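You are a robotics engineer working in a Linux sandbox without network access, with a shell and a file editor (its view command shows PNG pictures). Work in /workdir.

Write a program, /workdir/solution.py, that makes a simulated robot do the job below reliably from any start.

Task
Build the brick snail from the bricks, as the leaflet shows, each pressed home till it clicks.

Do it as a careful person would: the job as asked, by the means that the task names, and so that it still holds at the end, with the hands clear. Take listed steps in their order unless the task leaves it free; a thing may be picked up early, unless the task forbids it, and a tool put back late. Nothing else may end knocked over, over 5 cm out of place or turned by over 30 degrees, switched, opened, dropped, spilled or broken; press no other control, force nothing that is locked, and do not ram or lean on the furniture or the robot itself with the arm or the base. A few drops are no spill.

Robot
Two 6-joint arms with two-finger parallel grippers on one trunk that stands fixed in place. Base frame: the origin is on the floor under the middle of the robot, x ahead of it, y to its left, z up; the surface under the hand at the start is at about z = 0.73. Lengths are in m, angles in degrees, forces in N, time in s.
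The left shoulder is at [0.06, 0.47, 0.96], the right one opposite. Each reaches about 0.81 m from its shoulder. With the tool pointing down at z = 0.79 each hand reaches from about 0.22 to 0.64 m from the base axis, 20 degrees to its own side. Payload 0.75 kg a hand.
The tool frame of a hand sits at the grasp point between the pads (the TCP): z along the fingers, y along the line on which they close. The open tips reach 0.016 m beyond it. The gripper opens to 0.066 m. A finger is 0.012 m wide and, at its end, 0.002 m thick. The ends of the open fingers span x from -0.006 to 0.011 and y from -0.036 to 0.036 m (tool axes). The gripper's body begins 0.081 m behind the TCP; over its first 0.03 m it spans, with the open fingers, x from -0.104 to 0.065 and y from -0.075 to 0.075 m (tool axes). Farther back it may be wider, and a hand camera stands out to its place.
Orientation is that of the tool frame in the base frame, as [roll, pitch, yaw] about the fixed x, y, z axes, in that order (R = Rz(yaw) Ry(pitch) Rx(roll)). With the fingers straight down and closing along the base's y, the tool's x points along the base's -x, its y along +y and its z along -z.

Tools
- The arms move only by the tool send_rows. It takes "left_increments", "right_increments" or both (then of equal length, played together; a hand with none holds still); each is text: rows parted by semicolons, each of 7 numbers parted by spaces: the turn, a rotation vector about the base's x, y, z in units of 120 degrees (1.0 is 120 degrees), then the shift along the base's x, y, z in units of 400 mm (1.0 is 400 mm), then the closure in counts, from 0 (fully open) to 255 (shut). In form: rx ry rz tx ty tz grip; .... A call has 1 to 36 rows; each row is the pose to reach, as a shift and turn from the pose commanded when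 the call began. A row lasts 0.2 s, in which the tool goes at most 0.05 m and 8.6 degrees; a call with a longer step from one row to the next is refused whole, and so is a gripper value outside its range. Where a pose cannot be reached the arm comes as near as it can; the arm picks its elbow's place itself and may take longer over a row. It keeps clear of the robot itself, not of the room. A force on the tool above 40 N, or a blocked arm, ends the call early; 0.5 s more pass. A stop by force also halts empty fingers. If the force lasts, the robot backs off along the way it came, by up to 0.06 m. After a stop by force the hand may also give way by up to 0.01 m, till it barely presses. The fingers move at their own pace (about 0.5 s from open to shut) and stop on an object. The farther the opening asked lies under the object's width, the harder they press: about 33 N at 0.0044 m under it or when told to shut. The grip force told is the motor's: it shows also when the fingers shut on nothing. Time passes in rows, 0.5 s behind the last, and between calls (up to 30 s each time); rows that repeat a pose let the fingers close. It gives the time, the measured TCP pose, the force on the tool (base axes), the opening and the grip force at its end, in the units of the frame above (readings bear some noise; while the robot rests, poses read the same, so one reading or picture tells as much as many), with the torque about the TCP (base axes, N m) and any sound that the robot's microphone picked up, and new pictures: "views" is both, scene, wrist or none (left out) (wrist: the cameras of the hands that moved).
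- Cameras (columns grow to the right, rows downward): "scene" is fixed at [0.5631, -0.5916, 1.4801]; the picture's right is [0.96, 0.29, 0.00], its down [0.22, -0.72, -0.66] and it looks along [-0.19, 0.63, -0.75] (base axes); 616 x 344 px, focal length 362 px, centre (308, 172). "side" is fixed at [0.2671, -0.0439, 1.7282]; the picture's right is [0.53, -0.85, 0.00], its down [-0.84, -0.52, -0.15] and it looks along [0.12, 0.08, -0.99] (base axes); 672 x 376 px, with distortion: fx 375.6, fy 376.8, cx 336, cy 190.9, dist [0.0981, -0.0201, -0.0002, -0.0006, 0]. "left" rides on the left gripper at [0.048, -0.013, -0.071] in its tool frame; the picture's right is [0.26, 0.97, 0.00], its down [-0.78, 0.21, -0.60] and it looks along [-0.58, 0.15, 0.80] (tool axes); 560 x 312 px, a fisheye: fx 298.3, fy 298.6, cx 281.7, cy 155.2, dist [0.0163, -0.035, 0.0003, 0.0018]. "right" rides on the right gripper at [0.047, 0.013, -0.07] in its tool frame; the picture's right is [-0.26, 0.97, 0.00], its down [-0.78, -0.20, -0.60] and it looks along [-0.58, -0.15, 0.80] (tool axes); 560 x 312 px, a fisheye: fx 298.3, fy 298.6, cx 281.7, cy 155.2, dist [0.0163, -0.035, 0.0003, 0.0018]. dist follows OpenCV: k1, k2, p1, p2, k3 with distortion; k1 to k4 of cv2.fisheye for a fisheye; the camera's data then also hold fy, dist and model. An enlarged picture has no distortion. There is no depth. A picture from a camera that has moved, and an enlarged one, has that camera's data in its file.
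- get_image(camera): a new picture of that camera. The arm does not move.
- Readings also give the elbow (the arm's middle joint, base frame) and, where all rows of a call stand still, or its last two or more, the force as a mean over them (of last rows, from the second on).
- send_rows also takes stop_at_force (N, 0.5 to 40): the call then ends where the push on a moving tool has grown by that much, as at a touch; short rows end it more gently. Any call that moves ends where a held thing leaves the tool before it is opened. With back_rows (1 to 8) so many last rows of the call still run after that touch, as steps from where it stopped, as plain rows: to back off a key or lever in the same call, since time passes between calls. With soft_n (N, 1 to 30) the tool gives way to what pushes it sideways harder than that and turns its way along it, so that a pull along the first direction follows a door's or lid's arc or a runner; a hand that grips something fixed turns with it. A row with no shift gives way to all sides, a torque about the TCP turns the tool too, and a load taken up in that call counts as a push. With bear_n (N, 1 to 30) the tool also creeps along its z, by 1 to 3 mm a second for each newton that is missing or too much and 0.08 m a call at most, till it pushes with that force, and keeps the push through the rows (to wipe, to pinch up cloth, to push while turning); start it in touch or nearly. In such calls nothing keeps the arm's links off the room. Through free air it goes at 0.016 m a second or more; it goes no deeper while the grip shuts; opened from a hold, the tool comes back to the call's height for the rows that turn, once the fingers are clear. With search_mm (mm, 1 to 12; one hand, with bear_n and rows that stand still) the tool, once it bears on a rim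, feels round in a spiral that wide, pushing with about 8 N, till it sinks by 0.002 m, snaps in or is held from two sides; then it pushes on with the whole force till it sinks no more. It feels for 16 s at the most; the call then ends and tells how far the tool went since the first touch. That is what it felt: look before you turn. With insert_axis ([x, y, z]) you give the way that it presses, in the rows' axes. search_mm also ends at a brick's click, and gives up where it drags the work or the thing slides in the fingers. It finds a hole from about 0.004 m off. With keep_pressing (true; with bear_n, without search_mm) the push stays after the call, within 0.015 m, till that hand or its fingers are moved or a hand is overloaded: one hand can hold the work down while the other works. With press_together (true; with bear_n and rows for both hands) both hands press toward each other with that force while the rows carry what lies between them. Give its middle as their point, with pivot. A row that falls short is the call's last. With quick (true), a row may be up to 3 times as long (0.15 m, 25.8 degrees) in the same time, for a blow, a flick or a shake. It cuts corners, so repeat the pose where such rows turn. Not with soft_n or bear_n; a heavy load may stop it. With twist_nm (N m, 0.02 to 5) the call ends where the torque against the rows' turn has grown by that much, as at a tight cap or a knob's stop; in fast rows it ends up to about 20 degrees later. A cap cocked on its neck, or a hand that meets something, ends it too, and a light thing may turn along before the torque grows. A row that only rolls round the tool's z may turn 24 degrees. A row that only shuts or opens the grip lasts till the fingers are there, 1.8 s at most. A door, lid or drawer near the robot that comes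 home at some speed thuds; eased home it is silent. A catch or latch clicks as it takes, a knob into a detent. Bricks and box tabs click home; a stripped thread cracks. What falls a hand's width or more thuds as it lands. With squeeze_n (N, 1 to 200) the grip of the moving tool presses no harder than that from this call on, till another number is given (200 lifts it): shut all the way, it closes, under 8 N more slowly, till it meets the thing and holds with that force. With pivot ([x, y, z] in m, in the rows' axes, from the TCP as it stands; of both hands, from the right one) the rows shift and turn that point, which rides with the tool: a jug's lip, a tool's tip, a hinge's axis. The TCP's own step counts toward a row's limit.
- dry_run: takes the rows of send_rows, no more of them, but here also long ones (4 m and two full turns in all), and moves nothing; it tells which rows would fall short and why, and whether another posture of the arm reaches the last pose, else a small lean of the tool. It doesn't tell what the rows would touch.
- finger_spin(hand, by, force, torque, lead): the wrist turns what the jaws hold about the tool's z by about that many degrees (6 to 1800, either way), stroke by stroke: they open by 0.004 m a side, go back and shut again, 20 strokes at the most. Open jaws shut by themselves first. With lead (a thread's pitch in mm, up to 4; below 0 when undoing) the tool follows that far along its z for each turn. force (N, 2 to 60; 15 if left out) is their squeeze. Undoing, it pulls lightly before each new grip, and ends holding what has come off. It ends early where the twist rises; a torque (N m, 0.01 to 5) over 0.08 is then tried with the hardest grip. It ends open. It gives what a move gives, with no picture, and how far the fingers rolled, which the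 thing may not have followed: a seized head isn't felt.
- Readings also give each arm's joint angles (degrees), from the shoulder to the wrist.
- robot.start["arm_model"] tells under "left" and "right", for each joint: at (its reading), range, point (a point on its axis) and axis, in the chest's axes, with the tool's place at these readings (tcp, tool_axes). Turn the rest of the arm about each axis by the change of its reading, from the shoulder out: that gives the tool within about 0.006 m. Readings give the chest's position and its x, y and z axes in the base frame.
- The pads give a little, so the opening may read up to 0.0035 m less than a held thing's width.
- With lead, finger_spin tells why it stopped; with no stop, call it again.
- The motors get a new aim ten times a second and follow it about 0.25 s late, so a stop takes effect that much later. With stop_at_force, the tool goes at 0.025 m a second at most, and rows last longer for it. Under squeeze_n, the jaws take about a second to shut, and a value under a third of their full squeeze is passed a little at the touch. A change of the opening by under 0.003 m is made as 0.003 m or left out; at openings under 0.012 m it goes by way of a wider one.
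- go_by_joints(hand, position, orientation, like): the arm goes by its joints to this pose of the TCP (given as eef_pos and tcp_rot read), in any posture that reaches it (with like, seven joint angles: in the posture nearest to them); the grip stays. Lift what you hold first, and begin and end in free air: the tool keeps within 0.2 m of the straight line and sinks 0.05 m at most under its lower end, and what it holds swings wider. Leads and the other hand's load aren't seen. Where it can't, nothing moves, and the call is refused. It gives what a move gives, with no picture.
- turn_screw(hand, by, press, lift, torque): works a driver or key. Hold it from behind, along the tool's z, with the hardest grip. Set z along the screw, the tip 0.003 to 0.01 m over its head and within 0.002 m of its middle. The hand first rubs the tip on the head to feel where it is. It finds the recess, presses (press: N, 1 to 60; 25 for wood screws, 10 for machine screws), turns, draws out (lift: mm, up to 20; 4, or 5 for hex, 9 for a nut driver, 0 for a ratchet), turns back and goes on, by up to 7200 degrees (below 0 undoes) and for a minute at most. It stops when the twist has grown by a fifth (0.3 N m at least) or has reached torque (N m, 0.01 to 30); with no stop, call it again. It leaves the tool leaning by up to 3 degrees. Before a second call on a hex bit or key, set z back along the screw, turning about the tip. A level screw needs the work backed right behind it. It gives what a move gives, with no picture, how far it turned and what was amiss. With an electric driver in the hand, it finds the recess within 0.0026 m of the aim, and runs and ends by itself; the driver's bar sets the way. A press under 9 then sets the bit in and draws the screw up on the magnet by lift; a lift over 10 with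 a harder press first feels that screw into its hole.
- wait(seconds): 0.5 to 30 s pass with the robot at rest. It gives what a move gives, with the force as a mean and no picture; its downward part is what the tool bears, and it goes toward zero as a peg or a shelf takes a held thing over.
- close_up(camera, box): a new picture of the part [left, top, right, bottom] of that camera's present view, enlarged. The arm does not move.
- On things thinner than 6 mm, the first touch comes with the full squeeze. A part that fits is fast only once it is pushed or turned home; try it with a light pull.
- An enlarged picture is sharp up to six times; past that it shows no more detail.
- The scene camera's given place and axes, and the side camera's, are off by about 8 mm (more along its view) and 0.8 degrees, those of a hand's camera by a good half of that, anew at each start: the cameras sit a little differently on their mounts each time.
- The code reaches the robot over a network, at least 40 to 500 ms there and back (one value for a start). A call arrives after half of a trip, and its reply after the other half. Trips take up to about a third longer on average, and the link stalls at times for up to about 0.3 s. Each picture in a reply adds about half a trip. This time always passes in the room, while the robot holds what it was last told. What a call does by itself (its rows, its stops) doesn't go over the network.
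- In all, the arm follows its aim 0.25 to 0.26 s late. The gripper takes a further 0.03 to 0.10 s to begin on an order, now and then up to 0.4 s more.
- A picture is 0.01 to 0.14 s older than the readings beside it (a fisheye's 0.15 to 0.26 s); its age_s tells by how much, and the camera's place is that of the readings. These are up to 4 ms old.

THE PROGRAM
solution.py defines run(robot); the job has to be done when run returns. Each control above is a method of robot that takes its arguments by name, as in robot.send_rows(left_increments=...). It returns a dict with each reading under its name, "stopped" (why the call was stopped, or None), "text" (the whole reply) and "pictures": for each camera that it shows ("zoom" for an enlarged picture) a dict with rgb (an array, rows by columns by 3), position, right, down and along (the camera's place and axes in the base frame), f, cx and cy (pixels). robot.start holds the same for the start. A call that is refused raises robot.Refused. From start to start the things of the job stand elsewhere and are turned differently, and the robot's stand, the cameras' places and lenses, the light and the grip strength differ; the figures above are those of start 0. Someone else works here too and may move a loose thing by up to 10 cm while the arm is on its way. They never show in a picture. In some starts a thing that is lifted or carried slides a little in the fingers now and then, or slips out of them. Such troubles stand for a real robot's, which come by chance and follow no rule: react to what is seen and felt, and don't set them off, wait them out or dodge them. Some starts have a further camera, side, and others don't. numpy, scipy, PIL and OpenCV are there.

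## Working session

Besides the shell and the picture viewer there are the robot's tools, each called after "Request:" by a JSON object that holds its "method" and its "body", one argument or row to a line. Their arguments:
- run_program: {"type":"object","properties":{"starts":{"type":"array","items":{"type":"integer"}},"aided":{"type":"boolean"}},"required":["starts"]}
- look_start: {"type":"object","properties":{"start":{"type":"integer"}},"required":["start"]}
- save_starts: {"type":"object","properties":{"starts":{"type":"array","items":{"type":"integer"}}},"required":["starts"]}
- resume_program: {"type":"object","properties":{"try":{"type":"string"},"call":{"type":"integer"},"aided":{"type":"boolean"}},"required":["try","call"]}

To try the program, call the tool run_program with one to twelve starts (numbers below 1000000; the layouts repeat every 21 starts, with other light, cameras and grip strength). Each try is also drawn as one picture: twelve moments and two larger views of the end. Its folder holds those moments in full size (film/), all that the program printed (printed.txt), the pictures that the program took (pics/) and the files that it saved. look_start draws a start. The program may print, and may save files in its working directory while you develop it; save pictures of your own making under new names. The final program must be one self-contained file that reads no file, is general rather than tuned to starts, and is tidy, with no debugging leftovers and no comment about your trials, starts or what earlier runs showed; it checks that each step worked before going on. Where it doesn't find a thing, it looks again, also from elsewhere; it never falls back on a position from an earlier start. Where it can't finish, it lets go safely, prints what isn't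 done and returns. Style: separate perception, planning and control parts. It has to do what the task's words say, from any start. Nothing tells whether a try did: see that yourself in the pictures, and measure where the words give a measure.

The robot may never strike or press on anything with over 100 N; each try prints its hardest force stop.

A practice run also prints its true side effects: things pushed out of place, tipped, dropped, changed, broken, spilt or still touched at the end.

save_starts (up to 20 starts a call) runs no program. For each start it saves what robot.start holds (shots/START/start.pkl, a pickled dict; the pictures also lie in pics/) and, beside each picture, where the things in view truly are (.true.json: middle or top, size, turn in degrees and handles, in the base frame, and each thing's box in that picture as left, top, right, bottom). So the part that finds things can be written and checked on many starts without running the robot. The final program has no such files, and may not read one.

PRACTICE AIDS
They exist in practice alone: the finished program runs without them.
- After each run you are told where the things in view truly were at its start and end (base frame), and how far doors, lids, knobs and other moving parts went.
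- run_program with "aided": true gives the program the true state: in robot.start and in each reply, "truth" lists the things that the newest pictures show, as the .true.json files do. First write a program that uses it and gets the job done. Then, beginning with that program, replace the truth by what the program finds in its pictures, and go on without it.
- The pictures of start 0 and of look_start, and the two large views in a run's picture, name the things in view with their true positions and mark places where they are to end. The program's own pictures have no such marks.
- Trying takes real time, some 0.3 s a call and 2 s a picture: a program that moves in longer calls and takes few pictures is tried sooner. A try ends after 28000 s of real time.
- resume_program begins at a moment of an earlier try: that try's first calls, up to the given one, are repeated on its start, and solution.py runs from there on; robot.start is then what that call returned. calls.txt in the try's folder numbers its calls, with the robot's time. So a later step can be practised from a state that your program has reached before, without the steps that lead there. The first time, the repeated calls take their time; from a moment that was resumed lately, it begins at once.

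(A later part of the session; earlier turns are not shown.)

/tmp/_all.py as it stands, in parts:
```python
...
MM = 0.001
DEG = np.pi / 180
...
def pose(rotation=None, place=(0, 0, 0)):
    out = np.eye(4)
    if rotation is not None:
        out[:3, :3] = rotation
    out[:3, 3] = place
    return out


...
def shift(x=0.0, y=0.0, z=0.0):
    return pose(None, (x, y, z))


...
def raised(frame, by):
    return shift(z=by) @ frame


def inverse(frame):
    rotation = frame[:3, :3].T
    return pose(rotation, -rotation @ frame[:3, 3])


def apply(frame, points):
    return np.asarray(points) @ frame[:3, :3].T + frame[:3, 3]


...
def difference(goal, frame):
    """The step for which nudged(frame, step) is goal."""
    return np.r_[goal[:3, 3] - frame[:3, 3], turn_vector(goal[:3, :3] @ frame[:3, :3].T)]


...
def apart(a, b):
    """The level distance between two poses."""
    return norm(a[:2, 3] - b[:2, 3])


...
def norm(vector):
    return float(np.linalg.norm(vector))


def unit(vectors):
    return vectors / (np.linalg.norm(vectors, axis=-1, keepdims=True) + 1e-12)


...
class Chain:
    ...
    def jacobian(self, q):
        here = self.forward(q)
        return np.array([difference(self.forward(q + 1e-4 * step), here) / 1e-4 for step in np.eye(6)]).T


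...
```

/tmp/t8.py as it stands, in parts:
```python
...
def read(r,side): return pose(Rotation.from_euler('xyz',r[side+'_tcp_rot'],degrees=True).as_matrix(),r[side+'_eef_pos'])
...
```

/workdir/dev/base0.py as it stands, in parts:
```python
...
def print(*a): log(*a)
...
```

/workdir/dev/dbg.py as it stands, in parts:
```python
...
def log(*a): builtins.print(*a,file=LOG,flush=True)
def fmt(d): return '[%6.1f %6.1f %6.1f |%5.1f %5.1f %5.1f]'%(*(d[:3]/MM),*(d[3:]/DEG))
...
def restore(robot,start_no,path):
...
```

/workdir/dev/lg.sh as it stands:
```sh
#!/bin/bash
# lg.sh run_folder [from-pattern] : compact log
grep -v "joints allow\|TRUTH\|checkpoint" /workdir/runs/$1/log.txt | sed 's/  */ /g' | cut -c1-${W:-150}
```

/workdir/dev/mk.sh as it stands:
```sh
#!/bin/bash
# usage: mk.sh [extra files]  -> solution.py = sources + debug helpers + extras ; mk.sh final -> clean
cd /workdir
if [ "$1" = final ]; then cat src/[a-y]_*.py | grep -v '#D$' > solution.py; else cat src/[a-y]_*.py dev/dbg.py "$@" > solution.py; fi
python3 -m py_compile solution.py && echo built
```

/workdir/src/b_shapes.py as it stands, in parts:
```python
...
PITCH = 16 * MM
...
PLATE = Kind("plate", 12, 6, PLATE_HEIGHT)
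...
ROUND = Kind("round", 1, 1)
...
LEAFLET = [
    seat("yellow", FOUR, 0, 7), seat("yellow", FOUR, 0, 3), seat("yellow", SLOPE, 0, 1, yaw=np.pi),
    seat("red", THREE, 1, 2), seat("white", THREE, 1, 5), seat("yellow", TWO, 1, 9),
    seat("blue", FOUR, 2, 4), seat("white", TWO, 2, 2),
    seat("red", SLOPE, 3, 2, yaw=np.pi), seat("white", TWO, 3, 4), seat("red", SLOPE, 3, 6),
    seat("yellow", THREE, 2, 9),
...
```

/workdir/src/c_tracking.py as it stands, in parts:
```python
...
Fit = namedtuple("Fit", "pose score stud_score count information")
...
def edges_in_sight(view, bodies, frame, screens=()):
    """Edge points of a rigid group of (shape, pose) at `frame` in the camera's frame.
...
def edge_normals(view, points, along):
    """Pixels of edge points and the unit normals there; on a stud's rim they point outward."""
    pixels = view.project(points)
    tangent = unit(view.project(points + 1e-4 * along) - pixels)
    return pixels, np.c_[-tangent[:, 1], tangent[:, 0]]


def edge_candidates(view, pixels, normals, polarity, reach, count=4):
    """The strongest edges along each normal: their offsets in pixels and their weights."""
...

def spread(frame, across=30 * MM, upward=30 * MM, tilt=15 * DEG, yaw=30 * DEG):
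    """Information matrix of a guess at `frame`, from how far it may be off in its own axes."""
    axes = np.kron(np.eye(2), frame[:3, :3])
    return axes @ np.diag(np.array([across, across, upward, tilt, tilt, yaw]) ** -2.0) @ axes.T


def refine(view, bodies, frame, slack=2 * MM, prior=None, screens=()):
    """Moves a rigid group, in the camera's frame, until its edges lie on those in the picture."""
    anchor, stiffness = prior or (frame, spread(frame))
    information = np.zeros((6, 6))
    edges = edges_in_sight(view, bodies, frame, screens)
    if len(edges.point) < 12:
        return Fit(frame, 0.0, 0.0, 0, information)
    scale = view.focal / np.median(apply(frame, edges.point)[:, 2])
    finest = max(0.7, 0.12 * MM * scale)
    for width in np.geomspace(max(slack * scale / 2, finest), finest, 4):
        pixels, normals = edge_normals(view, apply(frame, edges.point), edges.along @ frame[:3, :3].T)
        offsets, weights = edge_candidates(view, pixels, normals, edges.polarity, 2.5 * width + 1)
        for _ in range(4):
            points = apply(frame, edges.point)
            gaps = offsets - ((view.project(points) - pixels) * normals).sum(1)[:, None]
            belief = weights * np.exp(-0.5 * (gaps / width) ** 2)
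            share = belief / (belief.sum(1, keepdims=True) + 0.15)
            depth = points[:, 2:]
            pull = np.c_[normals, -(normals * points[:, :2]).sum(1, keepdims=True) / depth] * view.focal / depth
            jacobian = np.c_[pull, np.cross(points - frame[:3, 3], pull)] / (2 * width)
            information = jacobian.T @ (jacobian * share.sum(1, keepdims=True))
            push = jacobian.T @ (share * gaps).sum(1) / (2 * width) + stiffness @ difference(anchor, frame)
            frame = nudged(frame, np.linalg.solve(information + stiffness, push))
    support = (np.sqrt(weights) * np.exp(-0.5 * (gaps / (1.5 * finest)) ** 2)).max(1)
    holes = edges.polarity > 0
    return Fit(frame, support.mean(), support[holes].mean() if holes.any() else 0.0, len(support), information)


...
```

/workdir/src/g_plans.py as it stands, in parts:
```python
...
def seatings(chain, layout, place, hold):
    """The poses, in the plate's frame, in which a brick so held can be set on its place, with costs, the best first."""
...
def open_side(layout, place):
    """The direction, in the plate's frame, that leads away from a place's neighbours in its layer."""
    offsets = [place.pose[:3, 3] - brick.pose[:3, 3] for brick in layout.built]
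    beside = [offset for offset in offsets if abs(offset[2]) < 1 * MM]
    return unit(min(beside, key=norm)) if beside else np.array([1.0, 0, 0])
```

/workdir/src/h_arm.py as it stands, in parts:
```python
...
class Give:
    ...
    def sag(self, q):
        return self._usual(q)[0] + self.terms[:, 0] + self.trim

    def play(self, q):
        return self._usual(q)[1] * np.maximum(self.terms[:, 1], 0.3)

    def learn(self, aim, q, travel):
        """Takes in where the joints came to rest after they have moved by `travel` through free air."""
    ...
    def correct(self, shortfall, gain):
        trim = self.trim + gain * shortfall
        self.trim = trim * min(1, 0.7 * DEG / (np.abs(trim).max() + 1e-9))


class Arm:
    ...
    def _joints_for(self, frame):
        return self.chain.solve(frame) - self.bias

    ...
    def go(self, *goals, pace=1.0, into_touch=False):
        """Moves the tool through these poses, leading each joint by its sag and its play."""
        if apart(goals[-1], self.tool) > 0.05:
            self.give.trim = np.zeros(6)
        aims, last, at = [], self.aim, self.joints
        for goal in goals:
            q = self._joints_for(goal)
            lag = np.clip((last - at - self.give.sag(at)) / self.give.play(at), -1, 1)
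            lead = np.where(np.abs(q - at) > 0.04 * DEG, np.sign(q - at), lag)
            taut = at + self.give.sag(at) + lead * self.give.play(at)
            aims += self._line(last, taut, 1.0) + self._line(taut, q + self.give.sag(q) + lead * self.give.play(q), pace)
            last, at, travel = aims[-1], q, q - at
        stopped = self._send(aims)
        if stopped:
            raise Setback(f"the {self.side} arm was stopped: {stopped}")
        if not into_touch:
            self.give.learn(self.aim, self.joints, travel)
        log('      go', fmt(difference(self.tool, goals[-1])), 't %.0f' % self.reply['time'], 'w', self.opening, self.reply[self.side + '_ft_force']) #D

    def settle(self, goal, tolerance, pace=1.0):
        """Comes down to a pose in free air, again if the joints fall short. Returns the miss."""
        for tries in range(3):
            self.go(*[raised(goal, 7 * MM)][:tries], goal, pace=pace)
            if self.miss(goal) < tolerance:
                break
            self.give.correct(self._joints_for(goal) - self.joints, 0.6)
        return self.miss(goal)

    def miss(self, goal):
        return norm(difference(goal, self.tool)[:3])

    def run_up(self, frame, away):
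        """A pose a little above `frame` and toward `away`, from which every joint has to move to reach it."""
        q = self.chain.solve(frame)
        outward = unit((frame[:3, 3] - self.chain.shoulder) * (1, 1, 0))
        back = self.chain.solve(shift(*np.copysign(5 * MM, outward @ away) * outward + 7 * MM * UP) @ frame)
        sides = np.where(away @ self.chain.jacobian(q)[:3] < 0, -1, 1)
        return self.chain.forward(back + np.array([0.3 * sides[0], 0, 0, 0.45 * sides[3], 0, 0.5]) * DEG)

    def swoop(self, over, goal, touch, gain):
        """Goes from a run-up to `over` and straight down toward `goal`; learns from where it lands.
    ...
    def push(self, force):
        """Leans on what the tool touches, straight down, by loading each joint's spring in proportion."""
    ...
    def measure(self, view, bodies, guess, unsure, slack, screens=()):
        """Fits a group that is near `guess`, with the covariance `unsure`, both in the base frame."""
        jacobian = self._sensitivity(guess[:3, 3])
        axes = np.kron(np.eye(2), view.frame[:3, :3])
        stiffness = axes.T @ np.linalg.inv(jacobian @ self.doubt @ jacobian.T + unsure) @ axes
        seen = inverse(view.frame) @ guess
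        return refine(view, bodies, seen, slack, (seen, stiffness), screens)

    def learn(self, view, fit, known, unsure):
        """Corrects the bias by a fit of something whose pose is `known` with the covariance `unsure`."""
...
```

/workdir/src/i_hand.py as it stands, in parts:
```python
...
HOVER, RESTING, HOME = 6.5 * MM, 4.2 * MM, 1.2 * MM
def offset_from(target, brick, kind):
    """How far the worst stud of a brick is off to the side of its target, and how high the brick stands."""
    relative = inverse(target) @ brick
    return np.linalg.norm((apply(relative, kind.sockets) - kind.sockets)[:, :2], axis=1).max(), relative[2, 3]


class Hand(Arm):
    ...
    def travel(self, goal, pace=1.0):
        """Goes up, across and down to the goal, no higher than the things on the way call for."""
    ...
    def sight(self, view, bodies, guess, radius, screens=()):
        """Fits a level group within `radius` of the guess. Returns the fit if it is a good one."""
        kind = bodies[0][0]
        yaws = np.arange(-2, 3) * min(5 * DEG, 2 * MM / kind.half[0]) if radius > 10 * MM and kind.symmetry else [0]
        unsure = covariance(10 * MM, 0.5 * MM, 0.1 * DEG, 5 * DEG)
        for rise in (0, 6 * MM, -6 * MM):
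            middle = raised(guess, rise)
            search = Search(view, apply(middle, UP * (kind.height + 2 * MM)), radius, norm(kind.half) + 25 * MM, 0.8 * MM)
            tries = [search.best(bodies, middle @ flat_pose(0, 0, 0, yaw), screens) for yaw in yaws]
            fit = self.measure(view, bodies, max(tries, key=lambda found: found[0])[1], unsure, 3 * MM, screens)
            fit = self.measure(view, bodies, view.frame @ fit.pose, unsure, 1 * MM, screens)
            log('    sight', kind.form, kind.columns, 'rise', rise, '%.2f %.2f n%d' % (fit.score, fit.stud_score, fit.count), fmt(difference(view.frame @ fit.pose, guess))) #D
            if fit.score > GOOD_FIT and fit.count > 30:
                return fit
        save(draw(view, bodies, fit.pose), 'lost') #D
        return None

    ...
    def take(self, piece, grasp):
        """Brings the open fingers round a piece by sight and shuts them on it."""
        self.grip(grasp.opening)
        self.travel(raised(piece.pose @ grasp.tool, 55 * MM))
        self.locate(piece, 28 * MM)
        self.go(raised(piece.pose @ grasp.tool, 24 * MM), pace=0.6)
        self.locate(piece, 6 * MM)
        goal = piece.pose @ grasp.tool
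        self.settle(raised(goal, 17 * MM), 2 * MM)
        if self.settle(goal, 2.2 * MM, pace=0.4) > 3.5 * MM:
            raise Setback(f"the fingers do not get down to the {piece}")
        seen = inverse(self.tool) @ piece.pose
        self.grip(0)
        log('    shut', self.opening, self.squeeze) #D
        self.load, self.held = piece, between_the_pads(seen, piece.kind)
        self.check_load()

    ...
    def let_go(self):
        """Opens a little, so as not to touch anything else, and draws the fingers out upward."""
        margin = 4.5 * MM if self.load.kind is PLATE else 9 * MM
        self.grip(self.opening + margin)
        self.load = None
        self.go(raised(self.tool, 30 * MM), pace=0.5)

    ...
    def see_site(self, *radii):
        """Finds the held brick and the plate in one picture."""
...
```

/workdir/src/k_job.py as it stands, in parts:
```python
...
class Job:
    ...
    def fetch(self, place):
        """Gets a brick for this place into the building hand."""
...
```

```bash
cd /workdir; dev/lg.sh 022_start13 | sed -n '440,476p;676,775p' | grep -v " pic "
```

```text
 sight plate 12 rise 0 0.70 0.79 n902 [ -2.9 -8.8 1.7 | -0.3 1.1 0.0]
 go [ -0.5 -0.3 0.8 | 0.4 -0.0 0.3] t 440 w 0.0304 [-0.7, 0.5, 1.0]
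 held 0.60 n122 [ 0.0 -0.1 -0.1 | 0.3 0.1 0.2]
 sight plate 12 rise 0 0.70 0.80 n983 [ 0.3 0.1 -0.0 | 0.1 -0.1 -0.1]
 REL [ -0.3 1.8 4.4 | 0.4 0.6 -0.1]
 go [ 0.3 0.2 1.4 | 0.3 0.2 0.2] t 445 w 0.0304 [5.6, 6.7, -3.0]
 held 0.62 n122 [ 0.0 0.0 -0.0 | -0.0 0.0 -0.1]
 sight plate 12 rise 0 0.70 0.80 n980 [ -0.0 -0.4 0.2 | -0.1 -0.0 -0.0]
 REL [ 0.2 1.7 3.8 | -0.1 0.3 -0.1]
 go [ -1.2 0.3 0.8 | 0.3 0.1 0.1] t 450 w 0.0304 [5.8, 6.6, -2.0]
 held 0.61 n122 [ -0.0 0.0 0.0 | -0.1 0.0 0.1]
 sight plate 12 rise 0 0.70 0.81 n981 [ -0.1 0.4 -0.2 | 0.1 0.1 0.1]
 REL [ -0.4 -1.2 4.0 | -0.1 0.1 0.1]
 push 30 [8.1, 9.6, 32.5] xyz [ 387.103 -113.854 824.435] w 0.0305
 held 0.60 n122 [ 0.1 0.1 -0.4 | -0.6 0.2 0.0]
 sight plate 12 rise 0 0.70 0.81 n1031 [ 0.8 0.8 -0.4 | 0.0 0.1 -0.1]
 REL [ -0.2 -1.6 3.9 | 0.7 0.6 0.6]
 push 0 [1.3, 1.3, -1.5] xyz [ 386.013 -115.682 823.748] w 0.0305
 go [ -0.9 -0.4 0.1 | -0.0 -0.1 0.0] t 460 w 0.0305 [1.7, 2.9, -5.3]
 held 0.61 n122 [ 0.0 0.1 -0.2 | -0.4 -0.1 -0.0]
 sight plate 12 rise 0 0.25 0.24 n957 [ -0.6 -1.5 3.0 | 0.4 -0.2 -0.4]
 sight plate 12 rise 0.006 0.51 0.55 n1042 [ -0.8 -2.2 7.7 | 2.8 -0.4 -0.2]
 sight plate 12 rise -0.006 0.21 0.20 n973 [ -5.3 -2.3 -5.4 | 0.3 0.7 1.1]
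 sight plate 12 rise 0 0.24 0.27 n975 [ -1.0 -18.5 3.4 | 0.5 -0.5 -1.0]
 sight plate 12 rise 0.006 0.51 0.55 n1042 [ -0.8 -2.2 7.7 | 2.8 -0.4 -0.2]
 sight plate 12 rise -0.006 0.20 0.20 n978 [ 0.2 -18.3 -5.6 | 0.7 -0.8 -2.1]
SETBACK the plate is not where it was seen
 go [ -1.4 -1.7 0.5 | 0.0 0.0 -0.1] t 464 w 0.0305 [0.5, 0.4, -4.0]
 go [ 2.2 0.7 1.2 | -0.0 -0.2 0.1] t 470 w 0.0305 [0.7, 1.0, 2.6]
 held 0.72 n122 [ -0.1 0.0 0.3 | -0.3 0.2 -0.6]
 held 0.69 n263 [ 0.1 0.1 -0.1 | -0.1 0.0 0.0]
 sight plate 12 rise 0 0.64 0.78 n655 [ -2.5 2.2 1.2 | 0.3 -0.3 -0.8]
 go [ 1.4 1.0 0.2 | 0.4 -0.4 -0.2] t 728 w 0.0304 [1.2, 0.8, 2.4]
 held 0.70 n262 [ 0.0 -0.1 -0.1 | 0.2 -0.1 0.0]
 sight plate 12 rise 0 0.63 0.78 n739 [ 0.3 -0.1 -0.1 | -0.0 0.1 -0.0]
 REL [ -2.3 2.7 4.8 | 0.7 0.1 0.2]
 go [ 0.0 0.2 0.2 | 0.1 0.1 -0.2] t 732 w 0.0304 [4.3, 3.8, -3.4]
 held 0.70 n262 [ 0.0 -0.0 -0.0 | 0.1 0.0 0.0]
 sight plate 12 rise 0 0.63 0.79 n745 [ 0.0 0.1 0.1 | -0.0 -0.0 -0.0]
 REL [ -0.4 0.8 3.6 | -0.1 0.1 -0.2]
 SOUND heard: click
 push 30 [8.3, 6.3, 32.9] xyz [ 379.987 -227.228 801.77 ] w 0.0304
 held 0.70 n259 [ -0.1 0.1 -0.5 | -0.3 -0.4 0.2]
 sight plate 12 rise 0 0.64 0.77 n639 [ 1.2 0.5 -0.1 | 0.2 -0.0 -0.1]
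 REL [ 0.3 -0.1 0.4 | 0.0 0.1 -0.0]
 push 0 [-1.2, -1.3, -1.9] xyz [ 379.322 -227.566 802.44 ] w 0.0304
 SET yellow 2x3 brick attempts 2 heard: click
 go [ -0.6 -0.9 0.5 | 0.0 -0.1 0.0] t 741 w 0.0394 [-0.5, -0.1, -4.2]
===== black round
 go [ -0.4 0.9 -1.2 | 0.2 0.2 -0.0] t 748 w 0.0394 [2.5, 0.6, -2.5]
RELAY black round [0.55 0.13] left 0.23 0.0316 lean [-0.168 -0.045]
 go [ 3.0 -5.1 7.4 | -0.5 -1.1 -0.5] t 752 w 0.0314 [-8.7, 5.9, 1.1]
 sight round 1 rise 0 0.69 0.75 n77 [ -0.8 1.2 -0.2 | -0.2 -0.4 1.0]
 go [ -1.1 -2.4 1.1 | 0.0 -0.2 -0.5] t 754 w 0.0314 [-2.2, 1.7, 1.5]
 sight round 1 rise 0 0.69 0.89 n78 [ 0.2 0.3 -1.2 | -0.0 0.0 -3.6]
 go [ 3.2 -5.1 7.1 | -0.7 -0.9 -0.4] t 755 w 0.0314 [-7.0, 5.2, 1.2]
 go [ -4.2 2.5 -5.2 | 0.8 0.7 -0.1] t 757 w 0.0314 [-4.2, 3.5, 2.6]
 go [ -0.4 -0.3 -0.3 | 0.2 0.0 -0.2] t 758 w 0.0314 [-0.8, 0.9, 2.0]
 go [ 0.4 -0.6 1.3 | -0.1 -0.3 -0.2] t 760 w 0.0314 [1.5, -1.2, 3.0]
 shut 0.0144 33.1
 go [ 2.6 -1.2 1.4 | -0.2 -0.5 0.1] t 762 w 0.0144 [1.8, -0.7, -4.3]
 held 0.66 n51 [ -0.9 0.1 -0.7 | 0.2 0.6 -0.0]
 to [ 0.335 -0.015]
 go [ -2.4 -1.4 0.4 | 0.1 -0.3 -0.6] t 766 w 0.0144 [-2.0, 3.3, 1.8]
 held 0.71 n51 [ -0.0 -0.0 0.1 | 0.1 0.2 -0.0]
 go [ -0.2 -2.5 5.3 | -0.3 -0.1 -0.2] t 768 w 0.0144 [-2.0, 4.3, 9.5]
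 go [ 3.1 -3.4 2.5 | -0.5 -0.6 0.1] t 771 w 0.0234 [0.8, -1.5, -2.2]
 go [ -0.6 -1.6 -0.4 | -0.2 -0.4 -0.1] t 775 w 0.0234 [4.8, -0.3, 0.7]
PICK black round [ 0.335 -0.018] 0.09 0.0316
 go [ 1.0 -0.4 1.8 | -0.4 -0.1 0.4] t 780 w 0.0314 [0.2, 0.8, 2.3]
 sight round 1 rise 0 0.68 0.79 n77 [ 0.5 -2.3 0.1 | -0.0 0.1 -1.5]
 go [ 0.9 0.4 0.8 | 0.1 -0.1 0.0] t 782 w 0.0314 [0.3, 0.5, 2.1]
 sight round 1 rise 0 0.61 0.84 n76 [ 0.1 0.1 0.2 | 0.2 -0.0 -1.1]
 go [ 0.0 0.1 0.4 | 0.0 0.3 0.1] t 784 w 0.0314 [0.8, 1.3, 1.6]
 go [ -0.1 -1.3 -0.8 | -0.4 0.4 0.0] t 785 w 0.0314 [-1.4, -2.2, 2.2]
 shut 0.0144 33.4
 go [ 1.1 2.1 1.7 | 0.2 -0.3 0.0] t 787 w 0.0144 [0.6, 1.4, -3.9]
 held 0.62 n55 [ -0.5 -0.1 0.4 | 0.6 0.1 -0.0]
 go [ 1.4 1.1 -0.6 | 0.7 -0.0 -0.2] t 791 w 0.0144 [5.3, 3.3, -0.5]
 held 0.62 n55 [ -0.1 -0.1 0.4 | 0.0 1.2 -0.0]
 sight plate 12 rise 0 0.69 0.77 n1241 [ 2.2 -4.5 -0.8 | -0.7 0.3 0.1]
 go [ 1.4 0.4 0.3 | 0.3 0.1 0.2] t 794 w 0.0144 [1.0, 0.0, 2.9]
 held 0.61 n56 [ 0.0 0.0 0.2 | -0.0 0.5 -0.1]
 sight plate 12 rise 0 0.68 0.77 n906 [ 0.1 -0.2 -0.1 | -0.0 -0.0 -0.0]
 REL [ -0.8 2.5 3.7 | 0.1 0.1 -0.1]
 go [ 0.1 0.1 0.2 | 0.1 0.2 0.1] t 799 w 0.0144 [4.5, 3.8, -2.8]
 held 0.62 n55 [ -0.0 -0.0 -0.1 | 0.0 -0.2 -0.1]
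 sight plate 12 rise 0 0.68 0.78 n900 [ 0.0 -0.1 0.1 | -0.0 -0.0 -0.0]
 REL [ -1.1 0.7 3.7 | 0.1 0.2 -0.1]
 push 2.0 [3.2, 2.1, 8.8] xyz [ 372.235 -248.138 825.154] w 0.0144
 push 3.5 [3.3, 1.6, 9.2] xyz [ 372.233 -248.336 825.154] w 0.0144
 push 5.0 [4.2, 1.3, 12.3] xyz [ 372.234 -248.337 825.054] w 0.0144
 held 0.60 n55 [ 0.3 -0.0 -0.3 | 0.2 0.3 -0.1]
 sight plate 12 rise 0 0.67 0.76 n863 [ -0.3 -0.2 0.3 | 0.1 0.1 0.1]
 REL [ -1.3 0.7 3.6 | -0.0 0.0 -0.1]
 go [ 0.3 -0.3 0.5 | -0.1 -0.2 0.2] t 809 w 0.0144 [4.3, 3.5, -2.6]
 held 0.61 n56 [ -0.3 0.1 0.3 | -0.2 -0.1 -0.1]
 sight plate 12 rise 0 0.67 0.75 n904 [ 0.2 -0.1 0.1 | 0.1 -0.1 -0.0]
 REL [ -0.9 0.7 3.4 | 0.1 0.1 0.2]
 push 2.0 [0.1, -0.3, 5.3] xyz [ 371.185 -249.496 824.773] w 0.0144
 push 3.5 [3.4, 1.0, 10.9] xyz [ 371.185 -249.703 824.676] w 0.0144
 SOUND heard: pop
 push 5.0 [4.0, 2.0, 11.3] xyz [ 371.087 -250.112 824.565] w 0.0144
 held 0.62 n55 [ 0.1 -0.1 -0.1 | 0.2 -0.2 0.0]
 sight plate 12 rise 0 0.64 0.70 n840 [ 0.1 0.0 0.3 | 0.2 -0.0 0.0]
 REL [ -0.1 -0.1 3.2 | 0.3 -0.4 0.2]
 push 6.5 [2.5, 1.0, 9.9] xyz [ 370.856 -250.883 824.25 ] w 0.0144
 held 0.61 n55 [ 0.1 0.1 -0.1 | -0.1 0.0 0.0]
 sight plate 12 rise 0 0.61 0.67 n848 [ -0.1 -0.0 -0.4 | -0.3 0.1 -0.1]
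 REL [ 0.7 -0.3 2.9 | 0.3 0.0 0.3]
 go [ -0.8 -0.9 -0.1 | -0.1 0.2 0.1] t 820 w 0.0144 [4.9, 3.9, -2.9]
 held 0.63 n55 [ -0.2 0.0 0.2 | -0.0 0.1 -0.1]
 sight plate 12 rise 0 0.60 0.60 n890 [ -0.1 -0.0 -0.3 | -0.2 0.1 0.1]
 REL [ -0.3 0.5 3.0 | -0.2 0.2 -0.0]
```

```bash
cd /workdir; cat > dev/stat.py <<'E'
import re,sys,glob,numpy as np
rows=[]
for f in sorted(sum([glob.glob(f'/workdir/runs/{p}*/log.txt') for p in sys.argv[1:]],[])):
    L=open(f).read().splitlines();name=None
    for i,l in enumerate(L):
        if l.startswith('====='): name=l[6:]
        if 'REL' in l and 'RELAY' not in l and not any('push' in x for x in L[max(0,i-5):i] if 'push 0' not in x):
            v=[float(x) for x in re.findall(r'-?\d+\.\d',l)]
            nxt=L[i+1:i+9];pushed='push' in nxt[0] or 'SOUND' in nxt[0]
            pre='SOUND' in L[i-1]
            k=next((j for j,x in enumerate(nxt) if ' go ' in x),9)
            click=any('click' in x for x in nxt[:k]) or pre
            rows.append((f.split('/')[-2],name,v,pushed,click,pre))
import itertools
print(len(rows))
for r in sorted([r for r in rows if r[3] and 'round' not in r[1]],key=lambda r:np.hypot(*r[2][:2])):
    print('%-12s %-18s off %.1f z %.1f'%(r[0],r[1],np.hypot(*r[2][:2]),r[2][2]),r[2],'CLICK' if r[4] else '--','early' if r[5] else '')
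o=np.array([np.hypot(*r[2][:2]) for r in rows]);print(np.histogram(o,[0,.5,.75,1,1.25,1.5,2,3,9])[0])
z=np.array([r[2][2] for r in rows if not r[3] and 'round' not in r[1]]);print('rest z',np.percentile(z,[0,5,25,50,75,95]))
E
python3 dev/stat.py 021 022 | cut -c1-120
```

```text
62
022_start13  white 2x3 brick    off 0.1 z 3.9 [0.0, 0.1, 3.9, -0.0, -0.2, 0.0] CLICK 
022_start13  white 2x2 brick    off 0.2 z 3.3 [-0.2, 0.1, 3.3, 0.1, -0.3, -0.0] CLICK 
022_start9   yellow 2x4 brick   off 0.2 z 4.1 [-0.1, 0.2, 4.1, -0.0, 0.2, -0.0] -- 
022_start12  yellow 2x4 brick   off 0.3 z 3.9 [0.1, -0.3, 3.9, 0.0, -0.1, -0.1] CLICK 
022_start13  red 2x2 slope      off 0.3 z 4.6 [0.1, 0.3, 4.6, -0.0, 0.3, 0.0] CLICK 
022_start13  blue 2x4 brick     off 0.4 z 3.6 [0.2, -0.3, 3.6, -0.0, 0.0, 0.1] CLICK 
022_start13  red 2x3 brick      off 0.4 z 3.9 [-0.4, 0.1, 3.9, 0.1, -0.2, -0.1] CLICK 
022_start13  yellow 2x4 brick   off 0.6 z 3.8 [-0.4, 0.5, 3.8, 0.0, -0.3, -0.0] CLICK 
022_start13  yellow 2x4 brick   off 0.7 z 3.7 [-0.3, 0.6, 3.7, -0.0, -0.1, 0.1] CLICK 
022_start13  white 2x2 brick    off 0.8 z 4.1 [0.6, -0.6, 4.1, -0.1, -0.3, 0.1] CLICK 
022_start13  yellow 2x3 brick   off 0.9 z 3.6 [-0.4, 0.8, 3.6, -0.1, 0.1, -0.2] CLICK 
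022_start13  blue 2x4 brick     off 1.0 z 4.4 [-0.9, 0.4, 4.4, 0.1, 0.1, 0.4] -- 
022_start9   yellow 2x4 brick   off 1.0 z 4.6 [0.5, 0.9, 4.6, -0.1, -0.3, -0.3] CLICK 
022_start13  yellow 2x2 slope   off 1.1 z 4.8 [-0.4, 1.0, 4.8, 0.2, 0.2, 0.1] CLICK 
022_start13  yellow 2x2 slope   off 1.1 z 4.4 [-0.0, 1.1, 4.4, -0.1, 0.1, -0.1] -- 
022_start13  red 2x2 slope      off 1.1 z 3.9 [-0.8, 0.8, 3.9, 0.4, 0.3, -0.1] CLICK 
022_start13  yellow 2x2 brick   off 1.2 z 3.7 [-0.4, 1.1, 3.7, 0.4, -0.1, -0.0] CLICK 
022_start13  yellow 2x2 slope   off 1.2 z 4.7 [-1.2, 0.0, 4.7, 0.1, 0.8, 0.1] -- 
022_start13  white 2x2 brick    off 1.2 z 4.1 [0.1, 1.2, 4.1, 0.2, -0.0, 0.2] -- 
022_start13  red 2x2 slope      off 1.3 z 4.0 [-0.4, -1.2, 4.0, -0.1, 0.1, 0.1] -- 
022_start13  white 2x3 brick    off 1.3 z 4.4 [-0.3, 1.3, 4.4, 0.2, -0.1, 0.2] -- 
022_start13  blue 2x4 brick     off 1.4 z 4.3 [-0.2, 1.4, 4.3, 0.5, 0.2, -0.2] -- 
022_start13  blue 2x4 brick     off 1.5 z 5.0 [-1.4, 0.5, 5.0, 0.2, 0.3, -0.2] -- 
[10  7  6 10  6  7  9  7]
rest z [3.8   4.055 4.4   4.5   4.8   5.725]
```

```bash
cd /workdir; cat dev/e_round2.py; ls runs/022_start13/*.pkl; grep -n "74[01]\.\|73[89]\." runs/022_start13/calls.txt | head; grep -h "mean" runs/022_start13/calls.txt | head -3; tail -3 runs/022_start13/calls.txt | cut -c1-300
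```

```text
LEAFLET[:]=[LEAFLET[k] for k in (0,5,11,12,13)]
def tr(robot): 
    T=robot.get_image(camera='side')['truth'];log('   TRUE',[(t['name'][:18],t['centre'],t.get('tilt')) for t in T if t['centre'][2]>.76 and 'stick' not in t['name'] or 'plate' in t['name']])
def run(robot):
    job=restore(robot,12,'/workdir/runs/019_start12/ck_0181.2.pkl');layout=job.layout
    for place in LEAFLET[3:]:
        self=job.fetch(place);kind=ROUND
        target, away = seatings(self.chain, layout, place, inverse(self.held))[0], layout.plate.pose[:3, :3] @ open_side(layout, place)
        def tool_at(height): return layout.plate.pose @ raised(target, height) @ inverse(self.held)
        def offset(tag):
            log('    REL',tag, fmt(difference(inverse(layout.plate.pose) @ self.tool @ self.held, target)))
            return offset_from(layout.plate.pose @ target, self.tool @ self.held, kind)
        self.travel(raised(self.run_up(tool_at(6.5 * MM), away), 27 * MM));self.see_site(28 * MM)
        lift=[];self.sounds=''
        for k in range(14):
            d=shift(*[(2.5*MM,0),(-2.5*MM,0),(0,2.5*MM),(0,-2.5*MM)][k]) if k<4 and place is LEAFLET[3] else np.eye(4)
            self.go(*lift, self.run_up(d@tool_at(6.5 * MM), away), pace=0.4);self.see_site(6 * MM)
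            self.swoop(d@tool_at(6.5 * MM), d@tool_at(2.5 * MM), .4);offset('read')
            self.see_site(5*MM);side,h=offset('seen')
            if side<1.2*MM:
                for f in (2,3,4,5):
                    if self.sounds: break
                    self.push(f);offset('read');self.see_site(5*MM);offset('seen')
                tr(robot)
            if self.sounds: break
            lift = [raised(self.tool, 6 * MM)]
        self.let_go();layout.built.append(place);tr(robot)
    log(self.give.terms)
runs/022_start13/ck_0012.0.pkl
runs/022_start13/ck_0057.3.pkl
runs/022_start13/ck_0093.9.pkl
runs/022_start13/ck_0141.5.pkl
runs/022_start13/ck_0224.6.pkl
runs/022_start13/ck_0263.9.pkl
runs/022_start13/ck_0325.0.pkl
runs/022_start13/ck_0380.4.pkl
runs/022_start13/ck_0420.3.pkl
runs/022_start13/ck_0528.6.pkl
runs/022_start13/ck_0571.6.pkl
runs/022_start13/ck_0641.9.pkl
runs/022_start13/ck_0741.4.pkl
483:483 738.8 s send_rows
484:484 740.1 s send_rows
485:485 741.4 s send_rows
706 1075.4 s send_rows
707 1075.6 s get_image
708 1075.9 s get_image
```

```bash
cd /workdir; python3 - <<'E'
import re
def sub(f,a,b):
    s=open(f).read();assert s.count(a)==1,(f,a,s.count(a));open(f,'w').write(s.replace(a,b))
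f='src/h_arm.py'
sub(f,'''            lag = np.clip((last - at - self.give.sag(at)) / self.give.play(at), -1, 1)
            lead = np.where(np.abs(q - at) > 0.04 * DEG, np.sign(q - at), lag)
''','''            lead = np.where(np.abs(q - at) > 0.3 * self.give.play(q), np.sign(q - at), 0)
''')
sub(f,'''        if not into_touch:
            self.give.learn(self.aim, self.joints, travel)
''','''        if not into_touch and norm(self.chain.jacobian(at)[:3] @ travel) < 45 * MM:
            self.give.learn(self.aim, self.joints, travel)
''')
s=open(f).read()
a=s.index('    def settle(');b=s.index('    def miss(')
s=s[:a]+'''    def settle(self, goal, tolerance):
        """Brings the tool to a pose in free air. If the joints fall short, it comes again from a run-up."""
        self.go(goal, pace=0.6)
        for tries in range(4):
            if self.miss(goal) < tolerance:
                return
            if tries:
                self.give.correct(self._joints_for(goal) - self.joints, 0.6)
            self.go(self.run_up(goal, unit(self.chain.shoulder - goal[:3, 3])), pace=0.6)
            self.go(goal, pace=0.4)

    def dip(self, goal, height):
        """Comes straight down to a pose from this height above it. Returns whether it got there."""
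        for _ in range(4):
            self.settle(raised(goal, height), 1.8 * MM)
            self.go(goal, pace=0.4, into_touch=True)
            miss = difference(goal, self.tool)
            if abs(miss[2]) < 2.2 * MM and norm(miss[:2]) < 3.5 * MM:
                return True
            if abs(miss[2]) < 5 * MM:
                self.give.correct(self._joints_for(raised(self.tool, miss[2])) - self.joints, 0.6)
        return False

'''+s[b:]
open(f,'w').write(s)
f='src/i_hand.py'
sub(f,'''        goal = piece.pose @ grasp.tool
        self.settle(raised(goal, 17 * MM), 2 * MM)
        if self.settle(goal, 2.2 * MM, pace=0.4) > 3.5 * MM:
''','''        if not self.dip(piece.pose @ grasp.tool, 17 * MM):
''')
sub(f,'''            log('    sight', kind.form''','''            if kind is PLATE and radius > PITCH / 2:
                fit = self.measure(view, bodies, view.frame @ count_studs(view, bodies, fit.pose, guess, screens), unsure, 1 * MM, screens)
            log('    sight', kind.form''')
f='src/c_tracking.py'
sub(f,'''    support = (np.sqrt(weights) * np.exp(-0.5 * (gaps / (1.5 * finest)) ** 2)).max(1)
    holes = edges.polarity > 0
    return Fit(frame, support.mean(), support[holes].mean() if holes.any() else 0.0, len(support), information)
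''','''    support = edge_support(gaps, weights, finest)
    holes = edges.polarity > 0
    return Fit(frame, support.mean(), support[holes].mean() if holes.any() else 0.0, len(support), information)


def evidence(view, bodies, frame, screens=()):
    """How much the picture speaks for a group at exactly this pose in the camera's frame."""
    edges = edges_in_sight(view, bodies, frame, screens)
    if len(edges.point) < 12:
        return 0.0
    points = apply(frame, edges.point)
    width = max(0.8, 0.15 * MM * view.focal / np.median(points[:, 2]))
    pixels, normals = edge_normals(view, points, edges.along @ frame[:3, :3].T)
    return (edge_support(*edge_candidates(view, pixels, normals, edges.polarity, 3 * width), width) - 0.38).sum()


def count_studs(view, bodies, frame, guess, screens=()):
    """A plate fits nearly as well some studs further on. Returns the one of these poses that fits best."""
    def merit(other):
        return evidence(view, bodies, other, screens) - apart(view.frame @ other, guess) / (4 * MM)

    while True:
        steps = itertools.product((-PITCH, 0, PITCH), repeat=2)
        best = max((frame @ shift(*step) for step in steps), key=merit)
        if np.allclose(best, frame):
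            return frame
        frame = best
''')
sub(f,'''def spread(frame''','''def edge_support(gaps, weights, width):
    """For each edge point, from 0 to 1: how clearly the picture has an edge there."""
    return (np.sqrt(weights) * np.exp(-0.5 * (gaps / (1.5 * width)) ** 2)).max(1)


def spread(frame''')
E
cat > dev/e_r3.py <<'E'
def tr(robot): 
    T=robot.get_image(camera='side')['truth'];log('   TRUE',[(t['name'][:18],t['centre'],t.get('tilt')) for t in T if t['centre'][2]>.76 and 'stick' not in t['name'] and ('yellow' in t['name'] or 'black' in t['name'])])
def run(robot):
    job=restore(robot,13,'/workdir/runs/022_start13/ck_0741.4.pkl');layout=job.layout
    for place in LEAFLET[12:]:
        self=job.fetch(place);kind=ROUND
        target, away = seatings(self.chain, layout, place, inverse(self.held))[0][1], layout.plate.pose[:3, :3] @ open_side(layout, place)
        log('plate x',layout.plate.pose[:2,0],'radial',unit((layout.plate.pose@target)[:2,3]-self.chain.shoulder[:2]))
        def tool_at(height): return layout.plate.pose @ raised(target, height) @ inverse(self.held)
        def offset(tag):
            log('    REL',tag, fmt(difference(inverse(layout.plate.pose) @ self.tool @ self.held, target)),self.reply[self.side+'_ft_force'])
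            return offset_from(layout.plate.pose @ target, self.tool @ self.held, kind)
        self.travel(raised(self.run_up(tool_at(6.5 * MM), away), 27 * MM));self.see_site(28 * MM)
        r=robot.send_rows(**{self.side+'_increments':';'.join(['0 0 0 0 0 0 255']*6)},squeeze_n=4,views='none');log(r['text']);log(list(r))
        lift=[];self.sounds=''
        for k in range(16):
            d=shift(*[(2.*MM,0),(0,-2.*MM)][k]) if k<2 and place is LEAFLET[12] else np.eye(4)
            self.go(*lift, self.run_up(d@tool_at(6.5 * MM), away), pace=0.4);self.see_site(6 * MM)
            self.swoop(d@tool_at(6.5 * MM), d@tool_at(2.5 * MM),d@tool_at(RESTING), .4);side,h=offset('read')
            if side<1.*MM or k==0:
                for f in (2,3.5,5,6.5):
                    if self.sounds: break
                    self.push(f);offset('read');self.see_site(5*MM);offset('seen')
                tr(robot)
            if self.sounds: break
            lift = [raised(self.tool, 6 * MM)]
        self.let_go();layout.built.append(place);tr(robot)
        robot.send_rows(**{self.side+'_increments':f'0 0 0 0 0 0 {self.closure}'},squeeze_n=200,views='none')
E
dev/mk.sh dev/aid.py dev/e_r3.py
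```

```text
built
```

Request:
{"method": "resume_program", "body": {
  "try": "022_start13",
  "call": 485,
  "aided": true
}}

```text
start 13: the program crashed; ended at 844 s after 76 calls; force stops 0; side effects: snail is still touched; picture: runs/023_start13/film.png
truly, at the start (base frame, m): green base plate middle [0.399, -0.145, 0.735], turned -93.0 degrees; yellow two-by-two sloped brick middle [0.264, -0.388, 0.742], turned -143.0 degrees; yellow two-by-four brick middle [0.274, -0.081, 0.742], turned 0.0 degrees; yellow two-by-four brick middle [0.539, -0.142, 0.742], turned 9.0 degrees; red two-by-three brick middle [0.56, 0.038, 0.742], turned 8.0 degrees; white two-by-three brick middle [0.281, -0.311, 0.742], turned 68.0 degrees; yellow two-by-two brick middle [0.403, 0.11, 0.742], turned 152.0 degrees; white two-by-two brick middle [0.291, 0.021, 0.742], turned -76.0 degrees; blue two-by-four brick middle [0.468, -0.311, 0.742], turned 155.0 degrees; red two-by-two sloped brick middle [0.307, -0.21, 0.742], turned -134.0 degrees; white two-by-two brick middle [0.324, -0.434, 0.742], turned -74.0 degrees; red two-by-two sloped brick middle [0.38, 0.247, 0.742], turned -12.0 degrees; yellow two-by-three brick middle [0.432, 0.005, 0.742], turned 28.0 degrees; black round brick middle [0.55, 0.13, 0.742], turned 123.0 degrees; black round brick middle [0.307, 0.11, 0.742], turned 18.0 degrees; sticker middle [0.431, 0.325, 0.805], turned -90.0 degrees
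truly, at the end (base frame, m): green base plate middle [0.38, -0.187, 0.748], turned -94.0 degrees; yellow two-by-two sloped brick middle [0.384, -0.122, 0.752], turned 86.0 degrees; yellow two-by-four brick middle [0.377, -0.232, 0.767], turned 86.0 degrees; yellow two-by-four brick middle [0.381, -0.169, 0.758], turned 86.0 degrees; red two-by-three brick middle [0.383, -0.143, 0.774], turned 86.0 degrees; white two-by-three brick middle [0.379, -0.19, 0.781], turned 86.0 degrees; yellow two-by-two brick middle [0.376, -0.246, 0.788], turned 176.0 degrees; white two-by-two brick middle [0.381, -0.162, 0.816], turned -94.0 degrees; blue two-by-four brick middle [0.38, -0.18, 0.799], turned -94.0 degrees; red two-by-two sloped brick middle [0.384, -0.13, 0.811], turned 86.0 degrees; white two-by-two brick middle [0.383, -0.132, 0.792], turned -4.0 degrees; red two-by-two sloped brick middle [0.379, -0.193, 0.82], turned -94.0 degrees; yellow two-by-three brick middle [0.375, -0.251, 0.808], turned 86.0 degrees; black round brick middle [0.366, -0.264, 0.832], turned 57.0 degrees; black round brick middle [0.307, 0.11, 0.742], turned 18.0 degrees; sticker middle [0.431, 0.325, 0.805], turned -90.0 degrees
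truly, parts that move: gift box front wall turns from 90 (shut) to 0 (open) degrees: 0 at the start, 0 to 0 on the way, 0 at the end
Traceback (most recent call last):
  File "solution.py", line 1571, in run
    self.go(*lift, self.run_up(d@tool_at(6.5 * MM), away), pace=0.4);self.see_site(6 * MM)
                                                                     ~~~~~~~~~~~~~^^^^^^^^
  File "solution.py", line 1290, in see_site
    raise Setback("the plate is not where it was seen")
<run_path>.Setback: the plate is not where it was seen
```

```bash
cd /workdir; W=330 dev/lg.sh 023_start13 | grep -v " pic \| sight " | sed -n '18,130p'
```

```text
 go [ -2.0 2.1 -2.2 | 0.4 0.6 -0.0] t 771 w 0.0144 [4.1, -3.4, -3.7]
 held 0.65 n53 [ -0.6 0.3 -0.7 | -0.2 0.4 0.0]
 to [ 0.35 -0.015]
 go [ -1.6 -2.6 2.8 | -0.3 -0.3 -0.3] t 775 w 0.0144 [-3.1, 5.6, 1.2]
 held 0.74 n53 [ 0.2 -0.2 -0.6 | -0.1 -0.5 0.0]
 go [ 1.8 -5.6 6.0 | -1.0 -0.6 -0.4] t 777 w 0.0144 [-3.9, 5.8, 3.1]
 go [ 0.4 -0.5 -1.0 | 0.2 -0.1 -0.1] t 779 w 0.0234 [0.0, -0.2, -3.3]
 go [ -0.6 -1.9 -1.2 | -0.1 -0.4 -0.4] t 784 w 0.0234 [4.4, -1.4, 0.8]
PICK black round [ 0.352 -0.021] 0.09 0.0316
 go [ 1.1 -0.1 0.4 | -0.1 -0.1 -0.0] t 789 w 0.0314 [1.1, 0.7, 2.2]
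 go [ 0.1 0.7 1.4 | -0.0 0.1 -0.1] t 790 w 0.0314 [-0.2, 0.9, 2.2]
 go [ -0.7 -1.4 -0.8 | -0.7 0.4 0.0] t 792 w 0.0314 [-2.3, -2.4, 2.8]
 go [ -0.5 0.1 -0.3 | -0.4 0.3 0.0] t 793 w 0.0314 [-0.6, -0.4, 1.4]
 shut 0.0144 32.4
 go [ 1.0 1.8 2.5 | 0.2 -0.0 0.0] t 796 w 0.0144 [0.2, 0.1, -4.2]
 held 0.65 n57 [ -0.4 -0.1 0.3 | 0.5 0.6 -0.1]
plate x [-0.046 -0.999] radial [0.815 0.58 ]
 go [ 1.9 -0.4 -0.3 | 0.2 -0.2 0.1] t 800 w 0.0144 [5.7, 3.7, -1.4]
 held 0.60 n56 [ -0.1 -0.1 0.3 | 0.1 0.6 -0.1]
time: 802.8
left_eef_pos: [0.2998, 0.4132, 0.9807]
left_tcp_rot: [-177.8, 0.2, -177.5]
left_ft_force: [2.5, -0.9, -0.1]
left_mean force: [2.06, -0.63, -0.28]
left_moment: [0.01, -0.04, 0.02]
left_gripper_width: 0.0234
left_grip_force: 0.1
left_joint angles: [11.6, -19.6, 0.0, 125.5, 2.2, 73.4, 13.5]
left_elbow: [0.0159, 0.479, 1.263]
right_eef_pos: [0.3728, -0.2499, 0.8602]
right_tcp_rot: [178.5, 2.2, 175.5]
right_ft_force: [2.6, 1.5, -2.5]
right_mean force: [3.04, 1.96, -2.43]
right_moment: [0.11, -0.09, 0.0]
right_gripper_width: 0.0151
right_grip_force: 5.9
right_joint angles: [35.3, 14.1, 0.0, 112.0, -0.3, 51.3, 39.8]
right_elbow: [0.1669, -0.395, 1.236]
chest position: [0.0001, 0.0, 0.9601]
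chest axes: [[1.0, 0.0, 0.0], [0.0, 1.0, 0.0], [0.0, 0.0, 1.0]]
 go [ 1.4 0.7 0.8 | 0.2 -0.1 0.1] t 804 w 0.0151 [0.1, 0.9, 3.5]
 held 0.60 n58 [ 0.2 0.0 -0.1 | -0.1 0.3 -0.1]
 REL read [ -1.4 4.9 3.6 | 0.2 0.1 -0.0] [-3.5, -2.6, 2.8]
 push 2 [2.1, 1.3, 6.4] xyz [ 377.771 -247.552 825.326] w 0.0151
 REL read [ -2.0 5.6 3.7 | 0.3 0.2 -0.0] [2.1, 1.3, 6.4]
 held 0.55 n57 [ -0.2 -0.4 0.1 | 0.9 -0.4 -0.2]
 REL seen [ -1.8 5.5 3.5 | 0.8 -0.6 0.2] [2.1, 1.3, 6.4]
 push 3.5 [-1.6, -2.0, 6.3] xyz [ 377.29 -247.763 824.603] w 0.0151
 REL read [ -1.3 4.6 2.8 | 0.5 -0.5 0.2] [-1.6, -2.0, 6.3]
 held 0.59 n57 [ 0.3 -0.2 -0.3 | 0.7 1.1 0.1]
 REL seen [ -1.2 4.5 3.4 | -0.7 -1.3 0.0] [-1.6, -2.0, 6.3]
 push 5 [1.2, -0.4, 8.3] xyz [ 376.927 -248.22 824.247] w 0.0152
 REL read [ -1.0 4.3 2.9 | -0.9 -1.2 -0.1] [1.2, -0.4, 8.3]
 held 0.57 n57 [ -0.2 -0.0 -0.5 | -0.0 0.2 0.1]
 REL seen [ -1.2 4.5 3.2 | -1.1 -1.2 -0.2] [1.2, -0.4, 8.3]
 push 6.5 [0.8, -0.7, 4.9] xyz [ 374.778 -249.251 821.085] w 0.0153
 REL read [ 0.1 2.1 0.1 | -1.7 -1.5 -0.2] [0.8, -0.7, 4.9]
 held 0.63 n55 [ -0.8 0.4 -3.2 | -1.1 -0.7 0.0]
 REL seen [ -0.1 2.7 3.2 | -1.0 -0.4 -0.2] [0.8, -0.7, 4.9]
 TRUE [('yellow two-by-two ', [0.383, -0.226, 0.767], 0), ('yellow two-by-thre', [0.383, -0.234, 0.786], 0), ('black round brick', [0.377, -0.249, 0.81], 0)]
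 go [ 1.2 0.5 -0.2 | 0.3 0.1 0.2] t 818 w 0.0153 [4.0, 4.8, -1.9]
 held 0.63 n55 [ 0.0 0.2 -0.3 | -0.3 -0.0 -0.1]
 REL read [ 1.7 1.4 3.5 | 0.2 0.1 -0.1] [-3.3, -1.6, 1.3]
 go [ 0.1 0.5 -0.8 | 0.1 0.1 0.1] t 822 w 0.0153 [4.3, 3.8, -3.0]
 held 0.65 n55 [ 0.0 0.0 -0.0 | -0.0 -0.1 -0.1]
 REL read [ -1.8 1.4 3.6 | 0.1 0.5 0.1] [-2.6, -1.9, 2.8]
 go [ -0.9 -0.7 -0.6 | -0.1 0.1 -0.1] t 826 w 0.0153 [4.3, 3.2, -3.6]
 held 0.62 n55 [ -0.1 -0.0 0.1 | 0.1 -0.0 -0.1]
 REL read [ 0.2 0.8 3.7 | 0.0 0.0 -0.1] [-3.0, -2.5, 1.8]
 push 2 [0.7, 0.1, 3.0] xyz [ 370.818 -250.467 820.046] w 0.0153
 REL read [ 0.5 -0.4 2.6 | -0.1 -0.1 -0.0] [0.7, 0.1, 3.0]
 held 0.60 n55 [ 0.2 0.0 -0.2 | 0.0 0.2 0.0]
 REL seen [ 0.2 0.1 2.7 | -0.2 -0.1 0.1] [0.7, 0.1, 3.0]
 push 3.5 [0.7, 1.4, 4.3] xyz [ 370.655 -251.009 819.294] w 0.0154
 REL read [ 1.1 -0.5 2.0 | -0.3 -0.2 0.1] [0.7, 1.4, 4.3]
 held 0.61 n55 [ -0.4 0.0 -0.0 | -0.4 -1.1 -0.0]
 REL seen [ 0.3 0.2 2.1 | 0.8 0.2 0.3] [0.7, 1.4, 4.3]
 push 5 [1.3, 2.5, 5.3] xyz [ 368.524 -251.903 817.805] w 0.0154
 REL read [ 1.4 -1.9 0.6 | 0.5 -0.0 0.3] [1.3, 2.5, 5.3]
 held 0.59 n54 [ -1.0 0.0 -1.0 | 0.2 -4.9 -0.1]
 REL seen [ 0.3 0.1 1.8 | 5.4 -0.2 0.6] [1.3, 2.5, 5.3]
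 push 6.5 [1.5, 2.9, 5.5] xyz [ 366.769 -252.24 815.499] w 0.0155
 REL read [ 0.9 -1.9 -0.7 | 5.0 -0.4 0.7] [1.5, 2.9, 5.5]
 held 0.71 n53 [ -1.2 0.1 -2.3 | 0.1 -7.9 -0.1]
 REL seen [ 0.1 -0.1 1.6 | 12.8 -0.5 0.9] [1.5, 2.9, 5.5]
 TRUE [('yellow two-by-two ', [0.381, -0.229, 0.767], 0), ('yellow two-by-thre', [0.38, -0.237, 0.786], 0), ('black round brick', [0.369, -0.252, 0.807], 14)]
 go [ -1.3 0.0 0.2 | 0.1 0.1 0.0] t 839 w 0.0154 [-3.2, -3.6, 0.7]
 held 0.69 n53 [ -0.4 -0.0 -0.7 | 0.0 -0.3 0.1]
 REL read [ 1.3 0.6 2.5 | 0.1 -0.4 -0.0] [-4.5, -3.8, 0.3]
 go [ -1.2 0.3 -0.7 | 0.1 0.2 0.0] t 843 w 0.0154 [4.7, 4.2, -4.0]
 held 0.65 n53 [ 0.0 -0.0 -0.1 | 0.1 -0.0 0.0]
```

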